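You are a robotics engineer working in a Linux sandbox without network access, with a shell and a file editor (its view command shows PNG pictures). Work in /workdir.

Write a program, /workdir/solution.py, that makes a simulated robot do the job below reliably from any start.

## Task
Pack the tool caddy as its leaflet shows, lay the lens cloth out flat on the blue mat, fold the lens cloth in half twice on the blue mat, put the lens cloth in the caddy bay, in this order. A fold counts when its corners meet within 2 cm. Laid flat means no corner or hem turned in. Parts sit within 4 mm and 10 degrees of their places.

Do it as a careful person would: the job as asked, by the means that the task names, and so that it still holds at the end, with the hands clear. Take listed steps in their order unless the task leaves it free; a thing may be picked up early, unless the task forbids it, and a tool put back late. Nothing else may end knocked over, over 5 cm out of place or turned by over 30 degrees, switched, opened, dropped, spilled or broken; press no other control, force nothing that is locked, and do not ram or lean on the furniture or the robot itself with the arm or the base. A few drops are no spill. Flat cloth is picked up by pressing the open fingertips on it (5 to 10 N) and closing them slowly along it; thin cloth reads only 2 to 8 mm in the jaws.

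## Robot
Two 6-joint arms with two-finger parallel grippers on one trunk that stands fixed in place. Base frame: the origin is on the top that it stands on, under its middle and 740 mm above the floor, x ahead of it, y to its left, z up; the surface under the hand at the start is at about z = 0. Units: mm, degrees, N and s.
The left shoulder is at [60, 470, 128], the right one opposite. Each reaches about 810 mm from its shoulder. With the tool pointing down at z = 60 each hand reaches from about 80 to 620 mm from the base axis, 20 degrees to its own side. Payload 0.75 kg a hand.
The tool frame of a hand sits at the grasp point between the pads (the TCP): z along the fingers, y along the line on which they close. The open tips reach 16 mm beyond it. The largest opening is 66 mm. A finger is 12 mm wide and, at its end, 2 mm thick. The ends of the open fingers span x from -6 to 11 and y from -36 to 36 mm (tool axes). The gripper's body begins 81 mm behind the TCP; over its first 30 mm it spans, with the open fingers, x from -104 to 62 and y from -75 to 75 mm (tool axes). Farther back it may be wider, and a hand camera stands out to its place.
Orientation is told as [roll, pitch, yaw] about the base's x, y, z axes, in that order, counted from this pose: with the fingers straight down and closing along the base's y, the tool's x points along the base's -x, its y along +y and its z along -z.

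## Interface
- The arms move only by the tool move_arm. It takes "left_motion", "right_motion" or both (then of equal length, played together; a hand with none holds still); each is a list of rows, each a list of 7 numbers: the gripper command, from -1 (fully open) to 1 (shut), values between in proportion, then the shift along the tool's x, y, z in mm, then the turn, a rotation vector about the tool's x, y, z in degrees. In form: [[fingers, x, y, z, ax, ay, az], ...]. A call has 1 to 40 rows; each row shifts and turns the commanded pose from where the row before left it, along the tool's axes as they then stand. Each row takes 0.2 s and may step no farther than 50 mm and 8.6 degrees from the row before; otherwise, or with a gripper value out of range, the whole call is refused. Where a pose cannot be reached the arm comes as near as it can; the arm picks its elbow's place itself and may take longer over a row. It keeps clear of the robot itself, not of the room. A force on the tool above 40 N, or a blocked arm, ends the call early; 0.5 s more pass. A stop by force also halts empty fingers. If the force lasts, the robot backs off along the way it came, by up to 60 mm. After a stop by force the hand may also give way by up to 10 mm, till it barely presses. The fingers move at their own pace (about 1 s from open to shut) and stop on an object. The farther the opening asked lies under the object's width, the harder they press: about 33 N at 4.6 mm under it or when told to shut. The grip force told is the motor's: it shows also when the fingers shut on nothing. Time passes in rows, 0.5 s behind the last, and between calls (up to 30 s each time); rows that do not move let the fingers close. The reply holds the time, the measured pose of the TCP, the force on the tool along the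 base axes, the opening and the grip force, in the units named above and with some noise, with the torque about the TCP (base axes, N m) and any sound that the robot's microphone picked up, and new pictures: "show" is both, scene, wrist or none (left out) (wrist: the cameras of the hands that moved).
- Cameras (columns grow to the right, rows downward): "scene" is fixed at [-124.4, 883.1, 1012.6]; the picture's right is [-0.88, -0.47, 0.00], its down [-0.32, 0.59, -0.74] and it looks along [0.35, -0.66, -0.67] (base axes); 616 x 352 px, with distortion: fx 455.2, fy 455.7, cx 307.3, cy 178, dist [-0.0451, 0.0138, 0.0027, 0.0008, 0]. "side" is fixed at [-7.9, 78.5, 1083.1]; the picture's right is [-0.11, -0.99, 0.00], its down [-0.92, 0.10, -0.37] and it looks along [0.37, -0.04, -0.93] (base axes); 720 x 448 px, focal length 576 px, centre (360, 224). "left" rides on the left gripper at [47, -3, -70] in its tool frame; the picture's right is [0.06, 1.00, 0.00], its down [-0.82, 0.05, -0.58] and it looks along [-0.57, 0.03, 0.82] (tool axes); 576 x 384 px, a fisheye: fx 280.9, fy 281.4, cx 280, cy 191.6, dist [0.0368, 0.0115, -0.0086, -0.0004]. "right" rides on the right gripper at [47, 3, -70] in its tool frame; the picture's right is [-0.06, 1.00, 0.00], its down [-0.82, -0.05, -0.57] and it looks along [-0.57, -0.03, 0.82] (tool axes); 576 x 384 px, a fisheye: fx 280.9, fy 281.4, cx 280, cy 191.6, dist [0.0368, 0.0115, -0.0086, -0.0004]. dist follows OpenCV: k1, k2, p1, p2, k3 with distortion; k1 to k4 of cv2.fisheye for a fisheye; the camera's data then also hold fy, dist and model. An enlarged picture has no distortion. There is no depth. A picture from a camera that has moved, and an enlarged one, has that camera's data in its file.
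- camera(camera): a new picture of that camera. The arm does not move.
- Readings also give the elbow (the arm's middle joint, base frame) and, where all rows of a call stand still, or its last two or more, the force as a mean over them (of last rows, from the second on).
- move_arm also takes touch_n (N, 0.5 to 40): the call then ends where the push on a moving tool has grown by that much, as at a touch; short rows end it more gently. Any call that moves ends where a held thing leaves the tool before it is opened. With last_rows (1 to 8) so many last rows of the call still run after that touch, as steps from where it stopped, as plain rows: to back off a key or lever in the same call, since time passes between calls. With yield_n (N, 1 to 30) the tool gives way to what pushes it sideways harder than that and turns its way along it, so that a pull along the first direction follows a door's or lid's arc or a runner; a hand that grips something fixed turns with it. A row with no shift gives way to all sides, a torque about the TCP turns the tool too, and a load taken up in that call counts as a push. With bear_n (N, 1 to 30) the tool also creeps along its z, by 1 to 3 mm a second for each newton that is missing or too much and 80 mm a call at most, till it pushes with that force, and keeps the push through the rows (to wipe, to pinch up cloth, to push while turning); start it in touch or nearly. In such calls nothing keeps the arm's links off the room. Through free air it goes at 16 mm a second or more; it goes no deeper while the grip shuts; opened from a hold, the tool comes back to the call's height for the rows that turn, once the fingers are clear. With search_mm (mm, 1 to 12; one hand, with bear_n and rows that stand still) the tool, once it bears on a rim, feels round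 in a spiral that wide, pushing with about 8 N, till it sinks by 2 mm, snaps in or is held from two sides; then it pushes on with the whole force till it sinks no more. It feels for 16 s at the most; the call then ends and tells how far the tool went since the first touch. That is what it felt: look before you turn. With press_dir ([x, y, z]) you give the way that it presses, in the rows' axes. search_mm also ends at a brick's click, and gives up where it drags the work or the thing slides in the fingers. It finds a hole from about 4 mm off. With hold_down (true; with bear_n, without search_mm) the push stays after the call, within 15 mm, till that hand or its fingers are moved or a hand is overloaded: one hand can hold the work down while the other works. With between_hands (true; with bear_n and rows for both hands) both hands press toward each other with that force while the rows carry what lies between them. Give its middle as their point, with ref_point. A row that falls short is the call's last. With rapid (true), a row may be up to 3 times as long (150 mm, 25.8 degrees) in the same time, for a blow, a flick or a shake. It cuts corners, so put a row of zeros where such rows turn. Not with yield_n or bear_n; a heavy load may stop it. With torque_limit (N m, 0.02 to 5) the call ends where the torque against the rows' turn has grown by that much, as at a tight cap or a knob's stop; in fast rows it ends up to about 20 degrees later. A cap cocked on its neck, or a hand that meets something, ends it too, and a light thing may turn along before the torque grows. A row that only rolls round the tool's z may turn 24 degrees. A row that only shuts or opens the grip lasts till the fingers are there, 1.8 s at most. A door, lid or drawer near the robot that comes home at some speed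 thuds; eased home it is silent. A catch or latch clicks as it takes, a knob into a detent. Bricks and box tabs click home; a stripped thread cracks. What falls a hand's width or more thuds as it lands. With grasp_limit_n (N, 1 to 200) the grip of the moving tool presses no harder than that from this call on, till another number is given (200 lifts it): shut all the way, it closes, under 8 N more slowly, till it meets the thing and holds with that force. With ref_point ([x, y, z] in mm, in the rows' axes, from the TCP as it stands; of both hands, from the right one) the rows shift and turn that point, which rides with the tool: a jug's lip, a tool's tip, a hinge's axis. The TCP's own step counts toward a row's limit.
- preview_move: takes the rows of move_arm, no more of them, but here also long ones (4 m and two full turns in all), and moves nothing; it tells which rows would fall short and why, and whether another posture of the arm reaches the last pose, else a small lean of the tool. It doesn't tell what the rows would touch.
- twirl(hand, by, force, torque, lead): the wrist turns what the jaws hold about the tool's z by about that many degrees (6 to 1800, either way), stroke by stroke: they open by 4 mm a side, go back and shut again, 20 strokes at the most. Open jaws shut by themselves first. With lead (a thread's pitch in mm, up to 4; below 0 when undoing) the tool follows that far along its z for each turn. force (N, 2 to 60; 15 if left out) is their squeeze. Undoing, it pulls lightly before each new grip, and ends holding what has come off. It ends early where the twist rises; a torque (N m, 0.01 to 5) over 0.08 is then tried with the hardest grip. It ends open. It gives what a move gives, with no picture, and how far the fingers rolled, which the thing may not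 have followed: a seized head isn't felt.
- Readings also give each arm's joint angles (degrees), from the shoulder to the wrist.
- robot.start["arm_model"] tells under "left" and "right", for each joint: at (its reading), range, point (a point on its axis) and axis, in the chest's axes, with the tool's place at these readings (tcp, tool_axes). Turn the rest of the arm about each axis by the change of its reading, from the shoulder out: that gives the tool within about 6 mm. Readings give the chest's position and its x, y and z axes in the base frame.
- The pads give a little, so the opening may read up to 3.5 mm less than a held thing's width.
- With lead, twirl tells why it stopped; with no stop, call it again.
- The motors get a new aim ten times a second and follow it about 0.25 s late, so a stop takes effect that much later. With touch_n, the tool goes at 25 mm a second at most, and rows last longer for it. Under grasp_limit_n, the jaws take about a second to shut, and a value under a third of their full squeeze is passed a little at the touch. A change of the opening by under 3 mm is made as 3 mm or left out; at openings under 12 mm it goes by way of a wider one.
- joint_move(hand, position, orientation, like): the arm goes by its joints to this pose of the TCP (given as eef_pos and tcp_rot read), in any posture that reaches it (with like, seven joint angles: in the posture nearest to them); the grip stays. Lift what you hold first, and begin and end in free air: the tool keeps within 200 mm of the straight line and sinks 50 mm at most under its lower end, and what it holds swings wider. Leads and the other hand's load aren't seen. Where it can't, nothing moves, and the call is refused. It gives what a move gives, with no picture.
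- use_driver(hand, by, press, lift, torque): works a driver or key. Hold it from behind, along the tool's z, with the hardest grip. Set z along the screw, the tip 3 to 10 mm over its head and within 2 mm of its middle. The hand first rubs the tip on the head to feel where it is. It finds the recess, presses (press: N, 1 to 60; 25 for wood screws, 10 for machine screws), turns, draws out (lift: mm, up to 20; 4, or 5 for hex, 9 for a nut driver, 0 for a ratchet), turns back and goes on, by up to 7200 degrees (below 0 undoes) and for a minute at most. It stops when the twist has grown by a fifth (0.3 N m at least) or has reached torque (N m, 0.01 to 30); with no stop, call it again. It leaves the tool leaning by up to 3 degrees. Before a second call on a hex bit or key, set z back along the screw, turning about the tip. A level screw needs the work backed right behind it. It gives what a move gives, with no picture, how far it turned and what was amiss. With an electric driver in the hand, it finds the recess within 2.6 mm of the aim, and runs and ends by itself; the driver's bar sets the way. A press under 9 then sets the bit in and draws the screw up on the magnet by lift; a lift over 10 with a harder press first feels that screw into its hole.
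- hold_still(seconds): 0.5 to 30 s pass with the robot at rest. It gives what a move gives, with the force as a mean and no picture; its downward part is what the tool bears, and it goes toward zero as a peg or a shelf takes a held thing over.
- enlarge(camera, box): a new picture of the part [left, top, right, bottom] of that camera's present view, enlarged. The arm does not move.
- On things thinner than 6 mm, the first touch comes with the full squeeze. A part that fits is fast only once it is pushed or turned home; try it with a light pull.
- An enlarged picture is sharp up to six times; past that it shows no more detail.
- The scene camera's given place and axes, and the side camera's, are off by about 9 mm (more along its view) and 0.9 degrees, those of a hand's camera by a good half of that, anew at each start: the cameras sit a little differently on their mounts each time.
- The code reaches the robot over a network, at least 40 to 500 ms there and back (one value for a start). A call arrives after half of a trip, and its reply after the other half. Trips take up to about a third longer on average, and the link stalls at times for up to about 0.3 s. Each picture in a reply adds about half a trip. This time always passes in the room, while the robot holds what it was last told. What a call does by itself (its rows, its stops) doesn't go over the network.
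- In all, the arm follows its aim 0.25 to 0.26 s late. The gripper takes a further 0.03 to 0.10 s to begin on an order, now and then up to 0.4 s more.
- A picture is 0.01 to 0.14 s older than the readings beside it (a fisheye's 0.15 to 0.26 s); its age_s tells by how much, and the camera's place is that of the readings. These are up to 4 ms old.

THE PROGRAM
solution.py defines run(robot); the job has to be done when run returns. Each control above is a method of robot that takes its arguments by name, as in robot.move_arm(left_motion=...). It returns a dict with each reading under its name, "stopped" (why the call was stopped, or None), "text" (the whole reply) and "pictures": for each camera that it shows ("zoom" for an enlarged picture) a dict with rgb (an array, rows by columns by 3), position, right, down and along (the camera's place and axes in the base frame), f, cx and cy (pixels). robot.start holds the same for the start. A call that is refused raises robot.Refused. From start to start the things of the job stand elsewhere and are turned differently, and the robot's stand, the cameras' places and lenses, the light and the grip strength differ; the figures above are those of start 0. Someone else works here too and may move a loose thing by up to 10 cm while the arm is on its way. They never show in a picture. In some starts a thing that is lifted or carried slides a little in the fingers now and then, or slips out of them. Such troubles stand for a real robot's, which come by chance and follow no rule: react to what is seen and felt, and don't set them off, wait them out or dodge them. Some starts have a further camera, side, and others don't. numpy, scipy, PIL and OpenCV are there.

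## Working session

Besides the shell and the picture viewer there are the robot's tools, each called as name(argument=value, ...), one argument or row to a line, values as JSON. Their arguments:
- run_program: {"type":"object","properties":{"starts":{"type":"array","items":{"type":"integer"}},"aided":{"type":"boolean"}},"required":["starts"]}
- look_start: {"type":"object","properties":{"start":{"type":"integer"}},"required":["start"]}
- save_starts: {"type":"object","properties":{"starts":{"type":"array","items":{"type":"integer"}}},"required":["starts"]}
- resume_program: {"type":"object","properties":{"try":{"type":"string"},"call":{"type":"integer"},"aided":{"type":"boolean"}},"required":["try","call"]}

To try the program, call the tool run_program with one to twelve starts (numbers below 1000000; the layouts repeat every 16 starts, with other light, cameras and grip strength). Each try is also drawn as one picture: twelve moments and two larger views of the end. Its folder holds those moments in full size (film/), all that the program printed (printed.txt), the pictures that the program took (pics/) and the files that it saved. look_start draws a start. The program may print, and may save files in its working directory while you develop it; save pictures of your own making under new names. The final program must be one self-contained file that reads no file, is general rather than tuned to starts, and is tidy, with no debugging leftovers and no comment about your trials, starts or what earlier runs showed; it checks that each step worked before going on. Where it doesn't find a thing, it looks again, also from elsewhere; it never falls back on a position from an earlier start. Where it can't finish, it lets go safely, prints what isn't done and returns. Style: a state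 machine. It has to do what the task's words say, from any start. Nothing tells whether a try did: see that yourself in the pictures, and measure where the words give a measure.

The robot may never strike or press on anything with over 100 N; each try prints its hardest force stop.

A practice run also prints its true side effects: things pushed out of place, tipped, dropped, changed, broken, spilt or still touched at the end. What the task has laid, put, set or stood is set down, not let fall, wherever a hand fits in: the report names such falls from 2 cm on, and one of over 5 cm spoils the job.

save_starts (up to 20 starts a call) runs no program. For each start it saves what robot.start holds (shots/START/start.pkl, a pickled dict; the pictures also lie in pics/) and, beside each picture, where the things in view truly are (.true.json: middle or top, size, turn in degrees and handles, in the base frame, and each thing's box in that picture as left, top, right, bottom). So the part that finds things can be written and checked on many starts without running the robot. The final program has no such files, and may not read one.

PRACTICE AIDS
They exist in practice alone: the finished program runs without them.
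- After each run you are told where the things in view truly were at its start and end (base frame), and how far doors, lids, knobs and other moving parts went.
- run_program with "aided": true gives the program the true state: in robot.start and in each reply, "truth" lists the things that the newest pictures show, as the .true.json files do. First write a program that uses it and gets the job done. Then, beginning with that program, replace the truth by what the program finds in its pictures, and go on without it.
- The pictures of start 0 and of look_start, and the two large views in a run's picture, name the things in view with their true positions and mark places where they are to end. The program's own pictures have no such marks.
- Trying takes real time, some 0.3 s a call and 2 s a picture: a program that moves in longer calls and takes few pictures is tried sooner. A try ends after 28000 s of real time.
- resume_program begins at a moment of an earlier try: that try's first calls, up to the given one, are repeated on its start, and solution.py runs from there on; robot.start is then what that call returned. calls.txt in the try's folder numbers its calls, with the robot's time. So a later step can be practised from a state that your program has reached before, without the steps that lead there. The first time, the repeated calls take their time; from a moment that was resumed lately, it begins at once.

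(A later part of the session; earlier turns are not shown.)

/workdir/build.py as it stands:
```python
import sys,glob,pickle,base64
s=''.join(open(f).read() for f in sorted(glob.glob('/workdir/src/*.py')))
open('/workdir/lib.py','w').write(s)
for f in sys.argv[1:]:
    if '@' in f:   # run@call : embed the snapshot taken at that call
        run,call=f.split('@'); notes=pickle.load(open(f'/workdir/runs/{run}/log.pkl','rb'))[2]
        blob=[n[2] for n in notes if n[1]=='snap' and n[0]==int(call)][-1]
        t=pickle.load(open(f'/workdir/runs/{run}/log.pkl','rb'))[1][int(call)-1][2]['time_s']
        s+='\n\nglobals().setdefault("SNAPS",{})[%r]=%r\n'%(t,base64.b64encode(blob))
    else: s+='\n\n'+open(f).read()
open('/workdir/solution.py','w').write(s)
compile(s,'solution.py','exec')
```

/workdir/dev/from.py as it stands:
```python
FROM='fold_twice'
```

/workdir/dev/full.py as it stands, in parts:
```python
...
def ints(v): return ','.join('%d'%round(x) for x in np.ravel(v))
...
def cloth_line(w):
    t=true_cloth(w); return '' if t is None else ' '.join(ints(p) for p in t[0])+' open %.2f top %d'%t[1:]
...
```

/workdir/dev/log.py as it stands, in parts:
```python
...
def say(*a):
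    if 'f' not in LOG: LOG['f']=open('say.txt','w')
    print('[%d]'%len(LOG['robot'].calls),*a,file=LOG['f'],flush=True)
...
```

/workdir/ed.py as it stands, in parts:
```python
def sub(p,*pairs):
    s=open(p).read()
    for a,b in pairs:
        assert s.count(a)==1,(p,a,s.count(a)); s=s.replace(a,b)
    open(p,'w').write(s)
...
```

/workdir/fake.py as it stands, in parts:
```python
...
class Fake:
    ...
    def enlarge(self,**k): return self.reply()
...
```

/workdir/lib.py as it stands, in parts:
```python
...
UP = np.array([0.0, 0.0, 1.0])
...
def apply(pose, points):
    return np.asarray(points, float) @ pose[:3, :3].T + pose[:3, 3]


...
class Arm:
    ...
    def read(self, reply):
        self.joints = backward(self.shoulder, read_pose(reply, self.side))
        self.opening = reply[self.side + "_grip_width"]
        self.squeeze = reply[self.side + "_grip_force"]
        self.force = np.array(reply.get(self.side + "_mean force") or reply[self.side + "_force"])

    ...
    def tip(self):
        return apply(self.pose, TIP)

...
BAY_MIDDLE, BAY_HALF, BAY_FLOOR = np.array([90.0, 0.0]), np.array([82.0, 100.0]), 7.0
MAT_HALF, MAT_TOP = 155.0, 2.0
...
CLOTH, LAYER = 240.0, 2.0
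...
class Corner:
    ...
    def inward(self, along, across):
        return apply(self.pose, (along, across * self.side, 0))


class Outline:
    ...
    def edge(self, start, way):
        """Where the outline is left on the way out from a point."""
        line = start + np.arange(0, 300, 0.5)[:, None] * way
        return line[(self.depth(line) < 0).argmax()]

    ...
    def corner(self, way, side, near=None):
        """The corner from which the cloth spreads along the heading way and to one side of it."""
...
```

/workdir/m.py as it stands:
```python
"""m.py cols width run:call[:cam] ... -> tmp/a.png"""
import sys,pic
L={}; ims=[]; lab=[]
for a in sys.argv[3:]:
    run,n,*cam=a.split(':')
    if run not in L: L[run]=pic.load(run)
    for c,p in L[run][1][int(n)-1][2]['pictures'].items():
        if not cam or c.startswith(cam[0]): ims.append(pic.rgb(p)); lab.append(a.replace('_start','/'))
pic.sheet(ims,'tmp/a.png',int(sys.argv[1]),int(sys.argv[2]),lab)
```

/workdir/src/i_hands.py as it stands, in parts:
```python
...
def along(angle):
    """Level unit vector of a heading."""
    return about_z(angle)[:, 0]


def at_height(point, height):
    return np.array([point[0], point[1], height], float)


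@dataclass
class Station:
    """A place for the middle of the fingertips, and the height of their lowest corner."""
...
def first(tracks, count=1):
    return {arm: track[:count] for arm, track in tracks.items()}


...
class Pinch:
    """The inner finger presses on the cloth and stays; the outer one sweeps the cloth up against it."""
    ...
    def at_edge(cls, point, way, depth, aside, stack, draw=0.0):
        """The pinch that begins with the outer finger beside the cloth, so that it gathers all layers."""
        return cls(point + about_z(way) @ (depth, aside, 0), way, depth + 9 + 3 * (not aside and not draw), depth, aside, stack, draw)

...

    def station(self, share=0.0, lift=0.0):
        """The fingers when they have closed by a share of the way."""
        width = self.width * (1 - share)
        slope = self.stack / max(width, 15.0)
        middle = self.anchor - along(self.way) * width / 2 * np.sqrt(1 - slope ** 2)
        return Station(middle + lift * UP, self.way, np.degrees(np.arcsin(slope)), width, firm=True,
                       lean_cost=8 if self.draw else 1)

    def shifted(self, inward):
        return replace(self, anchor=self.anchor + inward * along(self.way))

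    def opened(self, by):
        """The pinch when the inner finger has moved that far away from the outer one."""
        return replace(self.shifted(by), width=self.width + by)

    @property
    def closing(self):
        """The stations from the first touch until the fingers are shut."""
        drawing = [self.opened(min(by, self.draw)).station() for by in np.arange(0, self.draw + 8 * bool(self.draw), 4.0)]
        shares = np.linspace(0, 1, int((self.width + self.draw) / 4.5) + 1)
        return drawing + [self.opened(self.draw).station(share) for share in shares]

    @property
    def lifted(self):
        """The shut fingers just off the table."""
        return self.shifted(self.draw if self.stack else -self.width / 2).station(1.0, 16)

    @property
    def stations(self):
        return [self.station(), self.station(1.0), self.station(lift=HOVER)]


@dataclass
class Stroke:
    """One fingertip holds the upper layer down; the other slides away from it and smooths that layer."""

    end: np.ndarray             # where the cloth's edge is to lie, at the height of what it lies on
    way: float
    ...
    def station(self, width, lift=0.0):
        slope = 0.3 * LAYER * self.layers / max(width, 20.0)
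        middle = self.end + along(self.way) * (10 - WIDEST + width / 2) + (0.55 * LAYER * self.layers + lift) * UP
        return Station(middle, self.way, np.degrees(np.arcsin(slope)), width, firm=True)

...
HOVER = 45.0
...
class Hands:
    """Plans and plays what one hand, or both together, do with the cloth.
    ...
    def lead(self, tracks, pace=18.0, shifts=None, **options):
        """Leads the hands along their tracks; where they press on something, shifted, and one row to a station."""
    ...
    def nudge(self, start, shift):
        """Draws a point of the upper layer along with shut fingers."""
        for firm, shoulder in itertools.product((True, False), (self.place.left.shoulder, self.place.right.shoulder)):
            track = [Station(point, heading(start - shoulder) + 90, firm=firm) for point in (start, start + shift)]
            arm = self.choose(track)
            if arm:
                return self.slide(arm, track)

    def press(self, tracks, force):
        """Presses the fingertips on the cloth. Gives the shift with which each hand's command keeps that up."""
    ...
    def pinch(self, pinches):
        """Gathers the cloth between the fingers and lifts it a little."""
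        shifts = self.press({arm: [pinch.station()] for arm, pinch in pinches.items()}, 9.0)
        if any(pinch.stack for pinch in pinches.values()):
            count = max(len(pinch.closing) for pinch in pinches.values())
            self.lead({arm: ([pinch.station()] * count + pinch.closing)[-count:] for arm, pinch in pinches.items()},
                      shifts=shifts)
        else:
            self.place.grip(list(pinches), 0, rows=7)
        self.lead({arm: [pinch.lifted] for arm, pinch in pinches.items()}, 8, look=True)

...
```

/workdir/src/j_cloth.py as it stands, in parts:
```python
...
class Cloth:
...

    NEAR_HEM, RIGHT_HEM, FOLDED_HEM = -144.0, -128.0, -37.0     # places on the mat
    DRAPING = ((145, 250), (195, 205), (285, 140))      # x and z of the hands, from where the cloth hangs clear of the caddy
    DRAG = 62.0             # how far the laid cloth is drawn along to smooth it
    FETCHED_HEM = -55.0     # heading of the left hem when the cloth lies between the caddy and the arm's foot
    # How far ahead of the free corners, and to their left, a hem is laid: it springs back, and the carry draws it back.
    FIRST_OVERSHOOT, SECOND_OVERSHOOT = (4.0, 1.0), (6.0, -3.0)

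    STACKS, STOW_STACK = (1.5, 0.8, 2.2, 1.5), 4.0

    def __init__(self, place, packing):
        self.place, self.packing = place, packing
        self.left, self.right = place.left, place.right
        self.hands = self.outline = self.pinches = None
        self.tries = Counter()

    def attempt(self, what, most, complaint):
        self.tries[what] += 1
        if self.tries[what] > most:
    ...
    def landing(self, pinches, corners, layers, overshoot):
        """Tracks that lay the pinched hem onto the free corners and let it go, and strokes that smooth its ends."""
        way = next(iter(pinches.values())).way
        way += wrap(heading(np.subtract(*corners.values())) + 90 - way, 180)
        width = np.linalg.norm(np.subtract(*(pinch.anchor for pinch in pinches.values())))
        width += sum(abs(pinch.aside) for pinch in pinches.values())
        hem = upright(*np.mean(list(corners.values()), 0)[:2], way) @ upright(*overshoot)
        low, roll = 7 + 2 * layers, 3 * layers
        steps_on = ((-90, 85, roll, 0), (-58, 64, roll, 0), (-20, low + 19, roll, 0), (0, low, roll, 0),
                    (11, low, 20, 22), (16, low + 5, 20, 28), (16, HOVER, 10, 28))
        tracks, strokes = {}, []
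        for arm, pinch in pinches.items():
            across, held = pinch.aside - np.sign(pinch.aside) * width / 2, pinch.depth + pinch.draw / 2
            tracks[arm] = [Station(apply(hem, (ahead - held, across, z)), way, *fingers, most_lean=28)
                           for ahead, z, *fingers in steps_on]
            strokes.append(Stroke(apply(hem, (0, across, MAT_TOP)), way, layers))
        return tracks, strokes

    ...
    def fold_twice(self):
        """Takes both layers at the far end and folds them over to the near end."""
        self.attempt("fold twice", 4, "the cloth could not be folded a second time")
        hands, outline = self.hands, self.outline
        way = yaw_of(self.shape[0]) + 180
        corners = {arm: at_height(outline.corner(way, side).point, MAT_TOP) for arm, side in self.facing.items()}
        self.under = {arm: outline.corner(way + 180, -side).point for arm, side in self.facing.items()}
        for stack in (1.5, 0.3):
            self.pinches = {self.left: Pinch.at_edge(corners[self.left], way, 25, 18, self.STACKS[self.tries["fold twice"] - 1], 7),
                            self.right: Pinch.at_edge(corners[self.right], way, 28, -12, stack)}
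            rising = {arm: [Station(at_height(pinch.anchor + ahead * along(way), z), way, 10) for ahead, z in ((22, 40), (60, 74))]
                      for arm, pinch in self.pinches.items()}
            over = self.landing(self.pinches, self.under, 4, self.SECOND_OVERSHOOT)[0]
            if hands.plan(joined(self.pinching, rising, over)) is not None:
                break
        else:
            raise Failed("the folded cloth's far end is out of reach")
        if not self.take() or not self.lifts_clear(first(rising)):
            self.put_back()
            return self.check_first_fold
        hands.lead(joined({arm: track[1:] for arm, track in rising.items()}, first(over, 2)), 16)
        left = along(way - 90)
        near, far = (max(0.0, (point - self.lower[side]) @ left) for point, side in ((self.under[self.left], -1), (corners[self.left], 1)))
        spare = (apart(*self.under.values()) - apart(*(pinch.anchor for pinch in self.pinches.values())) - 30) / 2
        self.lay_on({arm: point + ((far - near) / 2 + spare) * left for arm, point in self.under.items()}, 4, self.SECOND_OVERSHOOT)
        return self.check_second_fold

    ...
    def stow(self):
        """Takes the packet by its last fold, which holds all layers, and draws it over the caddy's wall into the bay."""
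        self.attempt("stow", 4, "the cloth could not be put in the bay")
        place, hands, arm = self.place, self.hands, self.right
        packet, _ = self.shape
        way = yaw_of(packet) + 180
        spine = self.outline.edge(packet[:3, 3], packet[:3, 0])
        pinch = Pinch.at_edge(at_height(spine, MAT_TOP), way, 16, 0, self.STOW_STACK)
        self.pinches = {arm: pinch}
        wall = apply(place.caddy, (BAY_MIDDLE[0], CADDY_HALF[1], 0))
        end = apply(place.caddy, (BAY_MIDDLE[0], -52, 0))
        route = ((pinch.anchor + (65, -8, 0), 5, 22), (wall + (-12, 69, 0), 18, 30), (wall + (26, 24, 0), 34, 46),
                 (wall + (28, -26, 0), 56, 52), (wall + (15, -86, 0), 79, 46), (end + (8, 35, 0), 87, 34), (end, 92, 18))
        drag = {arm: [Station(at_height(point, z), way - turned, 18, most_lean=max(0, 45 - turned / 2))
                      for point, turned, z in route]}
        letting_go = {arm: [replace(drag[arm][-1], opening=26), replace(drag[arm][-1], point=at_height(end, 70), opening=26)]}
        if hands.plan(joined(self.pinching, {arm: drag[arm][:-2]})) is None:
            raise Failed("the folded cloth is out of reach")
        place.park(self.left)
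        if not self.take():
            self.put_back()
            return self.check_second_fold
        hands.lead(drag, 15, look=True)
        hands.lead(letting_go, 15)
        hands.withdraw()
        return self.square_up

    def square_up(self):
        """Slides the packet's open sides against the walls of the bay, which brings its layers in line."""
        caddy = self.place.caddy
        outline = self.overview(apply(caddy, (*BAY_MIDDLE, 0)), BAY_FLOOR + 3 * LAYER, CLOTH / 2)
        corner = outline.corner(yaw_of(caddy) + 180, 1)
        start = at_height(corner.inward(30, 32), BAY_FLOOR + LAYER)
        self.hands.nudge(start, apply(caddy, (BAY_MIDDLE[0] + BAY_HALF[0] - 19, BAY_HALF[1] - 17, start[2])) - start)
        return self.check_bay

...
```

View /workdir/tmp/a.png

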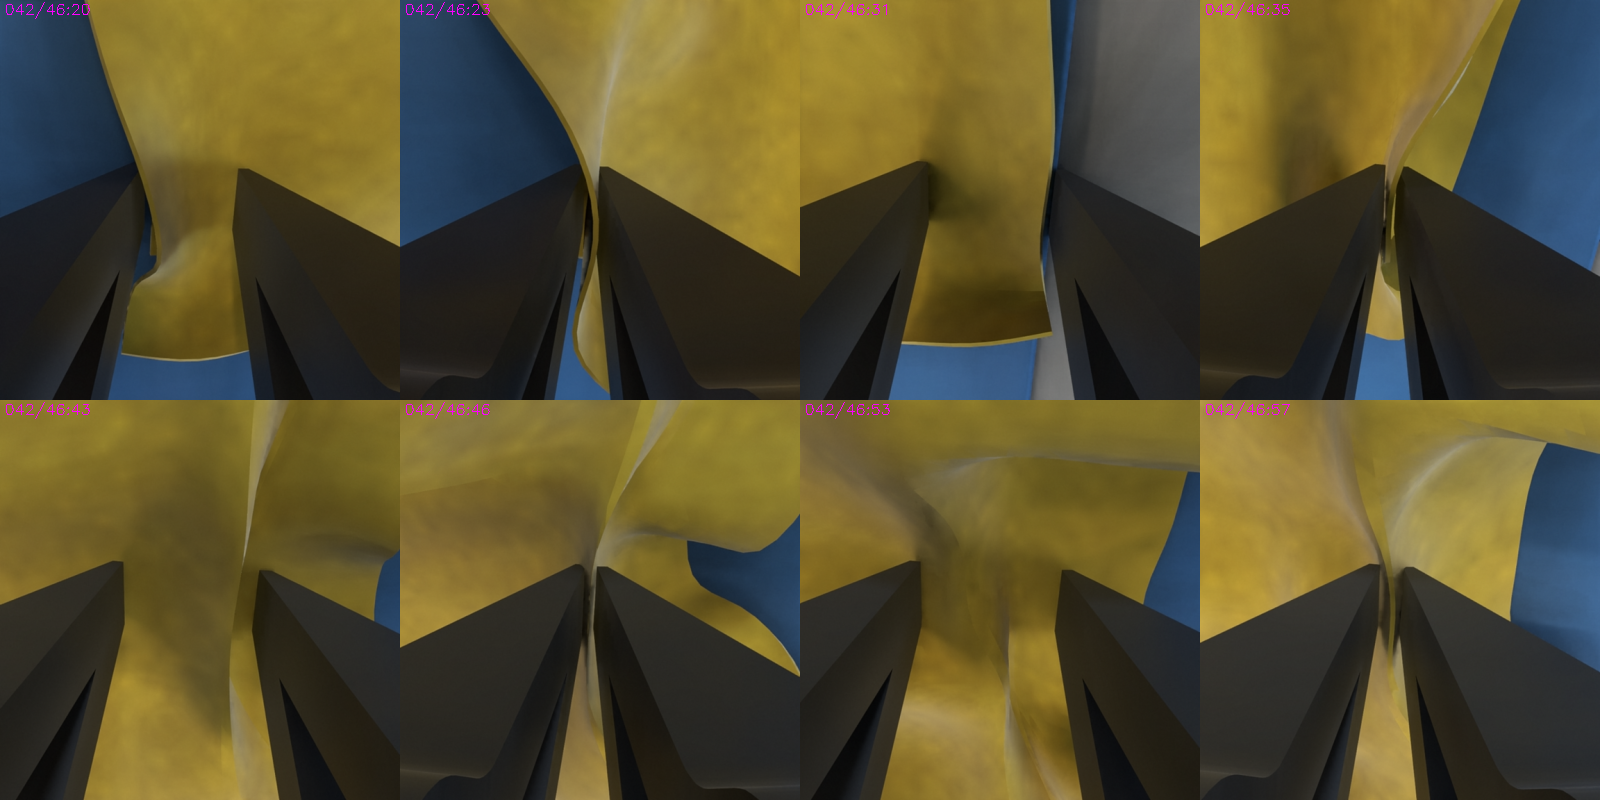

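```bash
cd /workdir
python3 - <<'EOF'
import ed
s=open('src/i_hands.py').read()
a=s.index("    def station(self, share=0.0, lift=0.0):\n        \"\"\"The fingers when they have closed"); b=s.index("@dataclass\nclass Stroke")
new='''    def station(self, share=0.0, lift=0.0):
        """The fingers when they have closed by a share of the way."""
        width = self.width * (1 - share)
        slope = self.stack / max(width, 12.0)
        middle = self.anchor - along(self.way) * width / 2 * np.sqrt(1 - slope ** 2)
        return Station(middle + lift * UP, self.way, np.degrees(np.arcsin(slope)), width, firm=True,
                       lean_cost=8 if self.draw else 1)

    def shifted(self, inward):
        return replace(self, anchor=self.anchor + inward * along(self.way))

    def opened(self, by):
        """The pinch when the inner finger has drawn the upper layer that far back."""
        return replace(self.shifted(by), width=self.width + by)

    @property
    def closing(self):
        """The stations from the first touch until the fingers are shut.

        Where the outer finger bears the whole push, the hand trails, and its command leads by as much.
        """
        drawing = [replace(self.opened(min(by, self.draw)), stack=1.0).station()
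                   for by in np.arange(0, self.draw + 8, 4.0) if self.draw]
        leading = self.opened(self.draw).shifted(6.0 * bool(self.draw))
        return drawing + [leading.station(share) for share in np.linspace(0, 1, int(leading.width / 4.5) + 1)]

    @property
    def lifted(self):
        """The shut fingers just off the table."""
        return self.shifted(self.draw if self.stack else -self.width / 2).station(1.0, 16)

    @property
    def stations(self):
        return [self.station(), self.opened(self.draw).station(1.0), self.station(lift=HOVER)]


'''
open('src/i_hands.py','w').write(s[:a]+new+s[b:])
ed.sub('src/i_hands.py',
("""        shifts = self.press({arm: [pinch.station()] for arm, pinch in pinches.items()}, 9.0)
        if any(pinch.stack for pinch in pinches.values()):
            count = max(len(pinch.closing) for pinch in pinches.values())
            self.lead({arm: ([pinch.station()] * count + pinch.closing)[-count:] for arm, pinch in pinches.items()},
                      shifts=shifts)""",
"""        tracks = {arm: pinch.closing for arm, pinch in pinches.items()}
        shifts = self.press(first(tracks), 9.0)
        if any(pinch.stack for pinch in pinches.values()):
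            count = max(map(len, tracks.values()))
            self.lead({arm: (track[:1] * count + track)[-count:] for arm, track in tracks.items()}, shifts=shifts)"""))
ed.sub('src/j_cloth.py',
("Pinch.at_edge(corners[self.left], way, 25, 18, self.STACKS[self.tries[\"fold twice\"] - 1], 7)","Pinch.at_edge(corners[self.left], way, 20, 20, 2.6, 9)"),
("pinch = Pinch.at_edge(at_height(spine, MAT_TOP), way, 16, 0, self.STOW_STACK)","pinch = Pinch.at_edge(at_height(spine, MAT_TOP), way, 11, 0, 3.0, 14)"),
("    STACKS, STOW_STACK = (1.5, 0.8, 2.2, 1.5), 4.0\n\n",""),
("held = pinch.aside - np.sign(pinch.aside) * width / 2, pinch.depth + pinch.draw / 2","held = pinch.aside - np.sign(pinch.aside) * width / 2, pinch.depth + 0.7 * pinch.draw"),
("        start = at_height(corner.inward(30, 32), BAY_FLOOR + LAYER)\n        self.hands.nudge(start, apply(caddy, (BAY_MIDDLE[0] + BAY_HALF[0] - 19, BAY_HALF[1] - 17, start[2])) - start)",
 "        start = at_height(corner.inward(75, 75), BAY_FLOOR + LAYER)\n        self.hands.nudge(start, apply(caddy, (BAY_MIDDLE[0] + BAY_HALF[0] - 66, BAY_HALF[1] - 64, start[2])) - start)"))
EOF
cat > dev/e8.py <<'EOF'
def zoom(w,arm,tag,box=(190,70,370,230)):
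    r=w.robot.enlarge(camera=arm.side,box=list(box))
    say('   ',tag,'tip',arm.tip.round(1),'o%.1f'%arm.opening,'F',ints(arm.force),'|',cloth_line(w))
def pinch2(h,pinches):
    tracks={arm:p.closing for arm,p in pinches.items()}; shifts=h.press(first(tracks),9.0)
    n=max(map(len,tracks.values())); T={arm:(t[:1]*n+t)[-n:] for arm,t in tracks.items()}
    arm=next(iter(pinches)); k=len(np.arange(0,pinches[arm].draw+8,4.0)); zoom(h.place,arm,'pressed')
    for a,b in ((0,k),(k,n-3),(n-3,n)):
        h.lead({x:t[a:b] for x,t in T.items()},shifts=shifts); zoom(h.place,arm,'step')
    h.lead({arm:[p.lifted] for arm,p in pinches.items()},8,look=True); zoom(h.place,arm,'lifted')
Hands.pinch=pinch2
def nudge2(h,start,shift,f=Hands.nudge):
    f(h,start,shift); say('    nudge',ints(start),ints(shift),'tip',*[ints(a.tip) for a in h.holds],'|',cloth_line(h.place))
Hands.nudge=nudge2
EOF
python3 build.py dev/log.py dev/why.py dev/full.py dev/from.py dev/e8.py 037_start46@299
```

```text
(no output)
```

resume_program(
  try="037_start46",
  call=299,
  aided=true,
)

```text
start 46: the program ran to its end; ended at 1068 s after 43 calls; force stops 0; side effects: sc cloth is still touched; picture: runs/043_start46/film.png
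truly, at the start (base frame, mm): solder pump middle [496.0, -362.0, 11.0], turned -86.0 degrees; tip pack middle [363.0, -299.0, 17.0], turned 78.0 degrees; pocket multimeter middle [131.0, -189.0, 15.0], turned -59.0 degrees; meter battery middle [634.0, -433.0, 24.0], turned -83.0 degrees; meter battery middle [579.0, -488.0, 24.0], turned -126.0 degrees; flux bottle middle [416.0, -305.0, 39.0], turned 49.0 degrees; solder spool middle [164.0, -296.0, 15.0], turned -92.0 degrees; tip cleaner middle [393.0, -405.0, 14.0], turned -141.0 degrees; wire spool middle [554.0, -356.0, 17.0], turned -2.0 degrees; wire spool middle [642.0, -568.0, 17.0], turned 12.0 degrees; lens cloth middle [301.0, -527.0, 11.0], its own corners [[187.0, -462.0, 1.0], [182.0, -575.0, 1.0], [423.0, -572.0, 1.0], [420.0, -494.0, 1.0]], 42% lying open; blue mat top [370.0, 140.0, 2.0], turned -90.0 degrees; caddy bay top [482.0, -140.0, 7.0], turned -90.0 degrees; brown mailer right back ear middle [402.0, 501.0, 2.0], turned to 0.0 degrees (shut 90.0, open 0.0); brown mailer right wall top middle [320.0, 460.0, 2.0], turned to 0.0 degrees (shut 90.0, open 0.0); brown mailer right outer wall middle [320.0, 492.0, 2.0], turned to -0.0 degrees (shut 90.0, open 0.0)
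truly, at the end (base frame, mm): solder pump middle [239.0, -118.0, 23.0], turned -90.0 degrees; tip pack middle [239.0, -218.0, 29.0], turned 90.0 degrees; pocket multimeter middle [295.0, -88.0, 27.0], turned -90.0 degrees; meter battery middle [293.0, -182.0, 36.0], turned 90.0 degrees; meter battery middle [294.0, -151.0, 36.0], turned -90.0 degrees; flux bottle middle [295.0, -218.0, 51.0], turned 78.0 degrees; solder spool middle [362.0, -66.0, 27.0], turned -103.0 degrees; tip cleaner middle [362.0, -120.0, 26.0], turned -112.0 degrees; wire spool middle [362.0, -169.0, 29.0], turned 67.0 degrees; wire spool middle [363.0, -216.0, 29.0], turned 78.0 degrees; lens cloth middle [302.0, 71.0, 23.0], its own corners [[227.0, 127.0, 4.0], [301.0, 116.0, 68.0], [296.0, 139.0, 73.0], [225.0, 121.0, 14.0]], 29% lying open; blue mat top [370.0, 140.0, 2.0], turned -90.0 degrees; caddy bay top [482.0, -140.0, 7.0], turned -90.0 degrees; tool caddy middle [392.0, -140.0, 14.0], turned -90.0 degrees; relay box middle [270.0, 345.0, 11.0], turned -90.0 degrees; diode box middle [380.0, 345.0, 11.0], turned -86.0 degrees
truly, parts that move: brown mailer right back ear turns from 90 (shut) to 0 (open) degrees: 0 at the start, 0 to 0 on the way, 0 at the end; brown mailer right wall top turns from 90 (shut) to 0 (open) degrees: 0 at the start, 0 to 0 on the way, 0 at the end; brown mailer right outer wall turns from 90 (shut) to 0 (open) degrees: -0 at the start, -0 to -0 on the way, -0 at the end
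)
    ^^^^^^^^^
  File "solution.py", line 2682, in <genexpr>
    near, far = (max(0.0, (point - self.lower[side]) @ left) for point, side in ((self.under[self.left], -1), (corners[self.left], 1)))
                                   ^^^^^^^^^^
AttributeError: 'Cloth' object has no attribute 'lower'
```

```bash
cd /workdir; grep -v why runs/043_start46/say.txt | cut -c1-190; python3 m.py 5 1750 $(grep -E "pressed|step|lifted" runs/043_start46/say.txt | sed 's/^\[\([0-9]*\)\].*/043_start46:\1/')
```

```text
[0] >> check_first_fold
[2]   overview area 0.541 in view 1.00 | true 232,127,4 470,120,3 468,133,12 228,122,15 open 0.53 top 17
[2] << check_first_fold shape 352,71 1.0 [245.5 129.7] t=964 cpu=0.3
[2] >> fold_twice
[2]   plan 0 [('l', -1, -12), ('r', -1, 32)]
[6]     lead l 463,115,51 o28.8 F-5,2,-2 r 470,27,49 o36.5 F0,0,-1 | 232,127,4 470,120,3 468,133,12 228,122,15 open 0.53 top 17
[6]     fitted [1.  0.5] G20 aside 20
[6]     fitted [ 0.5 -1.5] G28 aside -12
[9]     press l F-6,6,9 off [ 2.2 -1.7  1.3] tilt [0.4 0.5] r F-7,-9,12 off [0.5 1.3 0.8] tilt [ 0.1 -0.6]
[10]     pressed tip [466.7 113.4   4.9] o29.3 F -6,6,9 | 232,127,4 470,120,2 471,133,5 228,123,15 open 0.53 top 19
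[12]     step tip [464.9 114.1   5.1] o36.7 F 8,-4,2 | 232,127,4 470,120,3 465,131,10 228,123,15 open 0.52 top 19
[14]     step tip [448.8 113.7   5.4] o13.1 F -1,2,5 | 232,127,4 454,118,2 450,128,12 229,122,15 open 0.51 top 17
[16]     step tip [440.9 112.3   5.6] o1.9 F 9,-5,3 | 232,127,4 447,116,2 440,130,3 230,121,14 open 0.48 top 24
[17]     lead l 442,113,19 o1.8 F3,-3,-1 r 450,27,21 o2.0 F-3,-1,-2 | 232,127,4 467,113,13 444,131,14 230,121,14 open 0.48 top 35
[18]     lifted tip [441.8 112.8  19.4] o1.8 F 3,-3,-1 | 232,127,4 467,113,13 444,131,14 230,121,14 open 0.48 top 35
[19]     lead l 427,113,40 o1.8 F4,-5,0 r 430,28,42 o2.0 F4,5,0 | 232,127,4 450,112,42 429,132,34 230,121,14 open 0.45 top 56
[21] << fold_twice  t=1007 cpu=1.0
[21] >> check_first_fold
[25]   overview area 0.513 in view 1.00 | true 232,127,4 469,113,3 456,132,5 230,121,14 open 0.51 top 20
[25] << check_first_fold shape 351,70 0.4 [236.7 127.9] t=1026 cpu=0.9
[25] >> fold_twice
[25]   plan 0 [('l', -1, -20), ('r', -1, 28)]
[29]     lead l 462,108,48 o29.0 F2,-2,0 r 465,27,51 o37.4 F4,3,2 | 232,127,4 469,113,3 456,132,5 230,121,14 open 0.51 top 20
[29]     fitted [ -0.4 -11.5] G20 aside 20
[29]     fitted [0.5 1. ] G28 aside -12
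[32]     press l F-6,5,7 off [ 0.8 -1.8  1.7] tilt [0.5 0.5] r F-11,-14,12 off [1.5 1.8 0.9] tilt [ 0.2 -0.5]
[33]     pressed tip [463.   94.4   6. ] o29.4 F -6,5,7 | 232,127,4 470,113,3 456,133,4 230,121,14 open 0.51 top 20
[35]     step tip [461.7  94.    6.6] o36.7 F 7,-4,2 | 232,127,4 469,114,3 455,131,5 230,121,14 open 0.51 top 22
[37]     step tip [444.9  94.6   6.5] o13.2 F -4,4,6 | 232,127,4 451,110,3 443,132,4 230,121,14 open 0.49 top 27
[39]     step tip [438.7  94.2   6.4] o2.9 F 9,-4,2 | 232,126,4 439,109,4 446,131,8 231,121,14 open 0.47 top 23
[40]     lead l 438,95,20 o2.8 F1,-2,-1 r 446,31,19 o1.9 F6,7,0 | 232,126,4 438,110,17 445,132,22 231,120,14 open 0.46 top 35
[41]     lifted tip [437.9  94.9  19.8] o2.8 F 1,-2,-1 | 232,126,4 438,110,18 445,132,22 231,120,14 open 0.46 top 35
[42]     lead l 422,99,43 o2.8 F1,-6,-1 r 420,33,45 o1.9 F-3,0,-2 | 232,126,4 423,114,40 422,137,45 230,120,14 open 0.42 top 60
[43] Traceback (most recent call last):
  File "solution.py", line 2807, in run
    try: trial(robot)
         ~~~~~^^^^^^^
  File "solution.py", line 2885, in trial
    drive(w,p,c,state)
    ~~~~~^^^^^^^^^^^^^
  File "solution.py", line 2854, in drive
    try: state=state()
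               ~~~~~^^
  File "solution.py", line 2682, in fold_twice
    near, far = (max(0.0, (point - self.lower[side]) @ left) for point, side in ((self.under[self.left], -1), (corners[self.left], 1)))
    ^^^^^^^^^
  File "solution.py", line 2682, in <genexpr>
    near, far = (max(0.0, (point - self.lower[side]) @ left) for point, side in ((self.under[self.left], -1), (corners[self.left], 1)))
                                   ^^^^^^^^^^
AttributeError: 'Cloth' object has no attribute 'lower'
```

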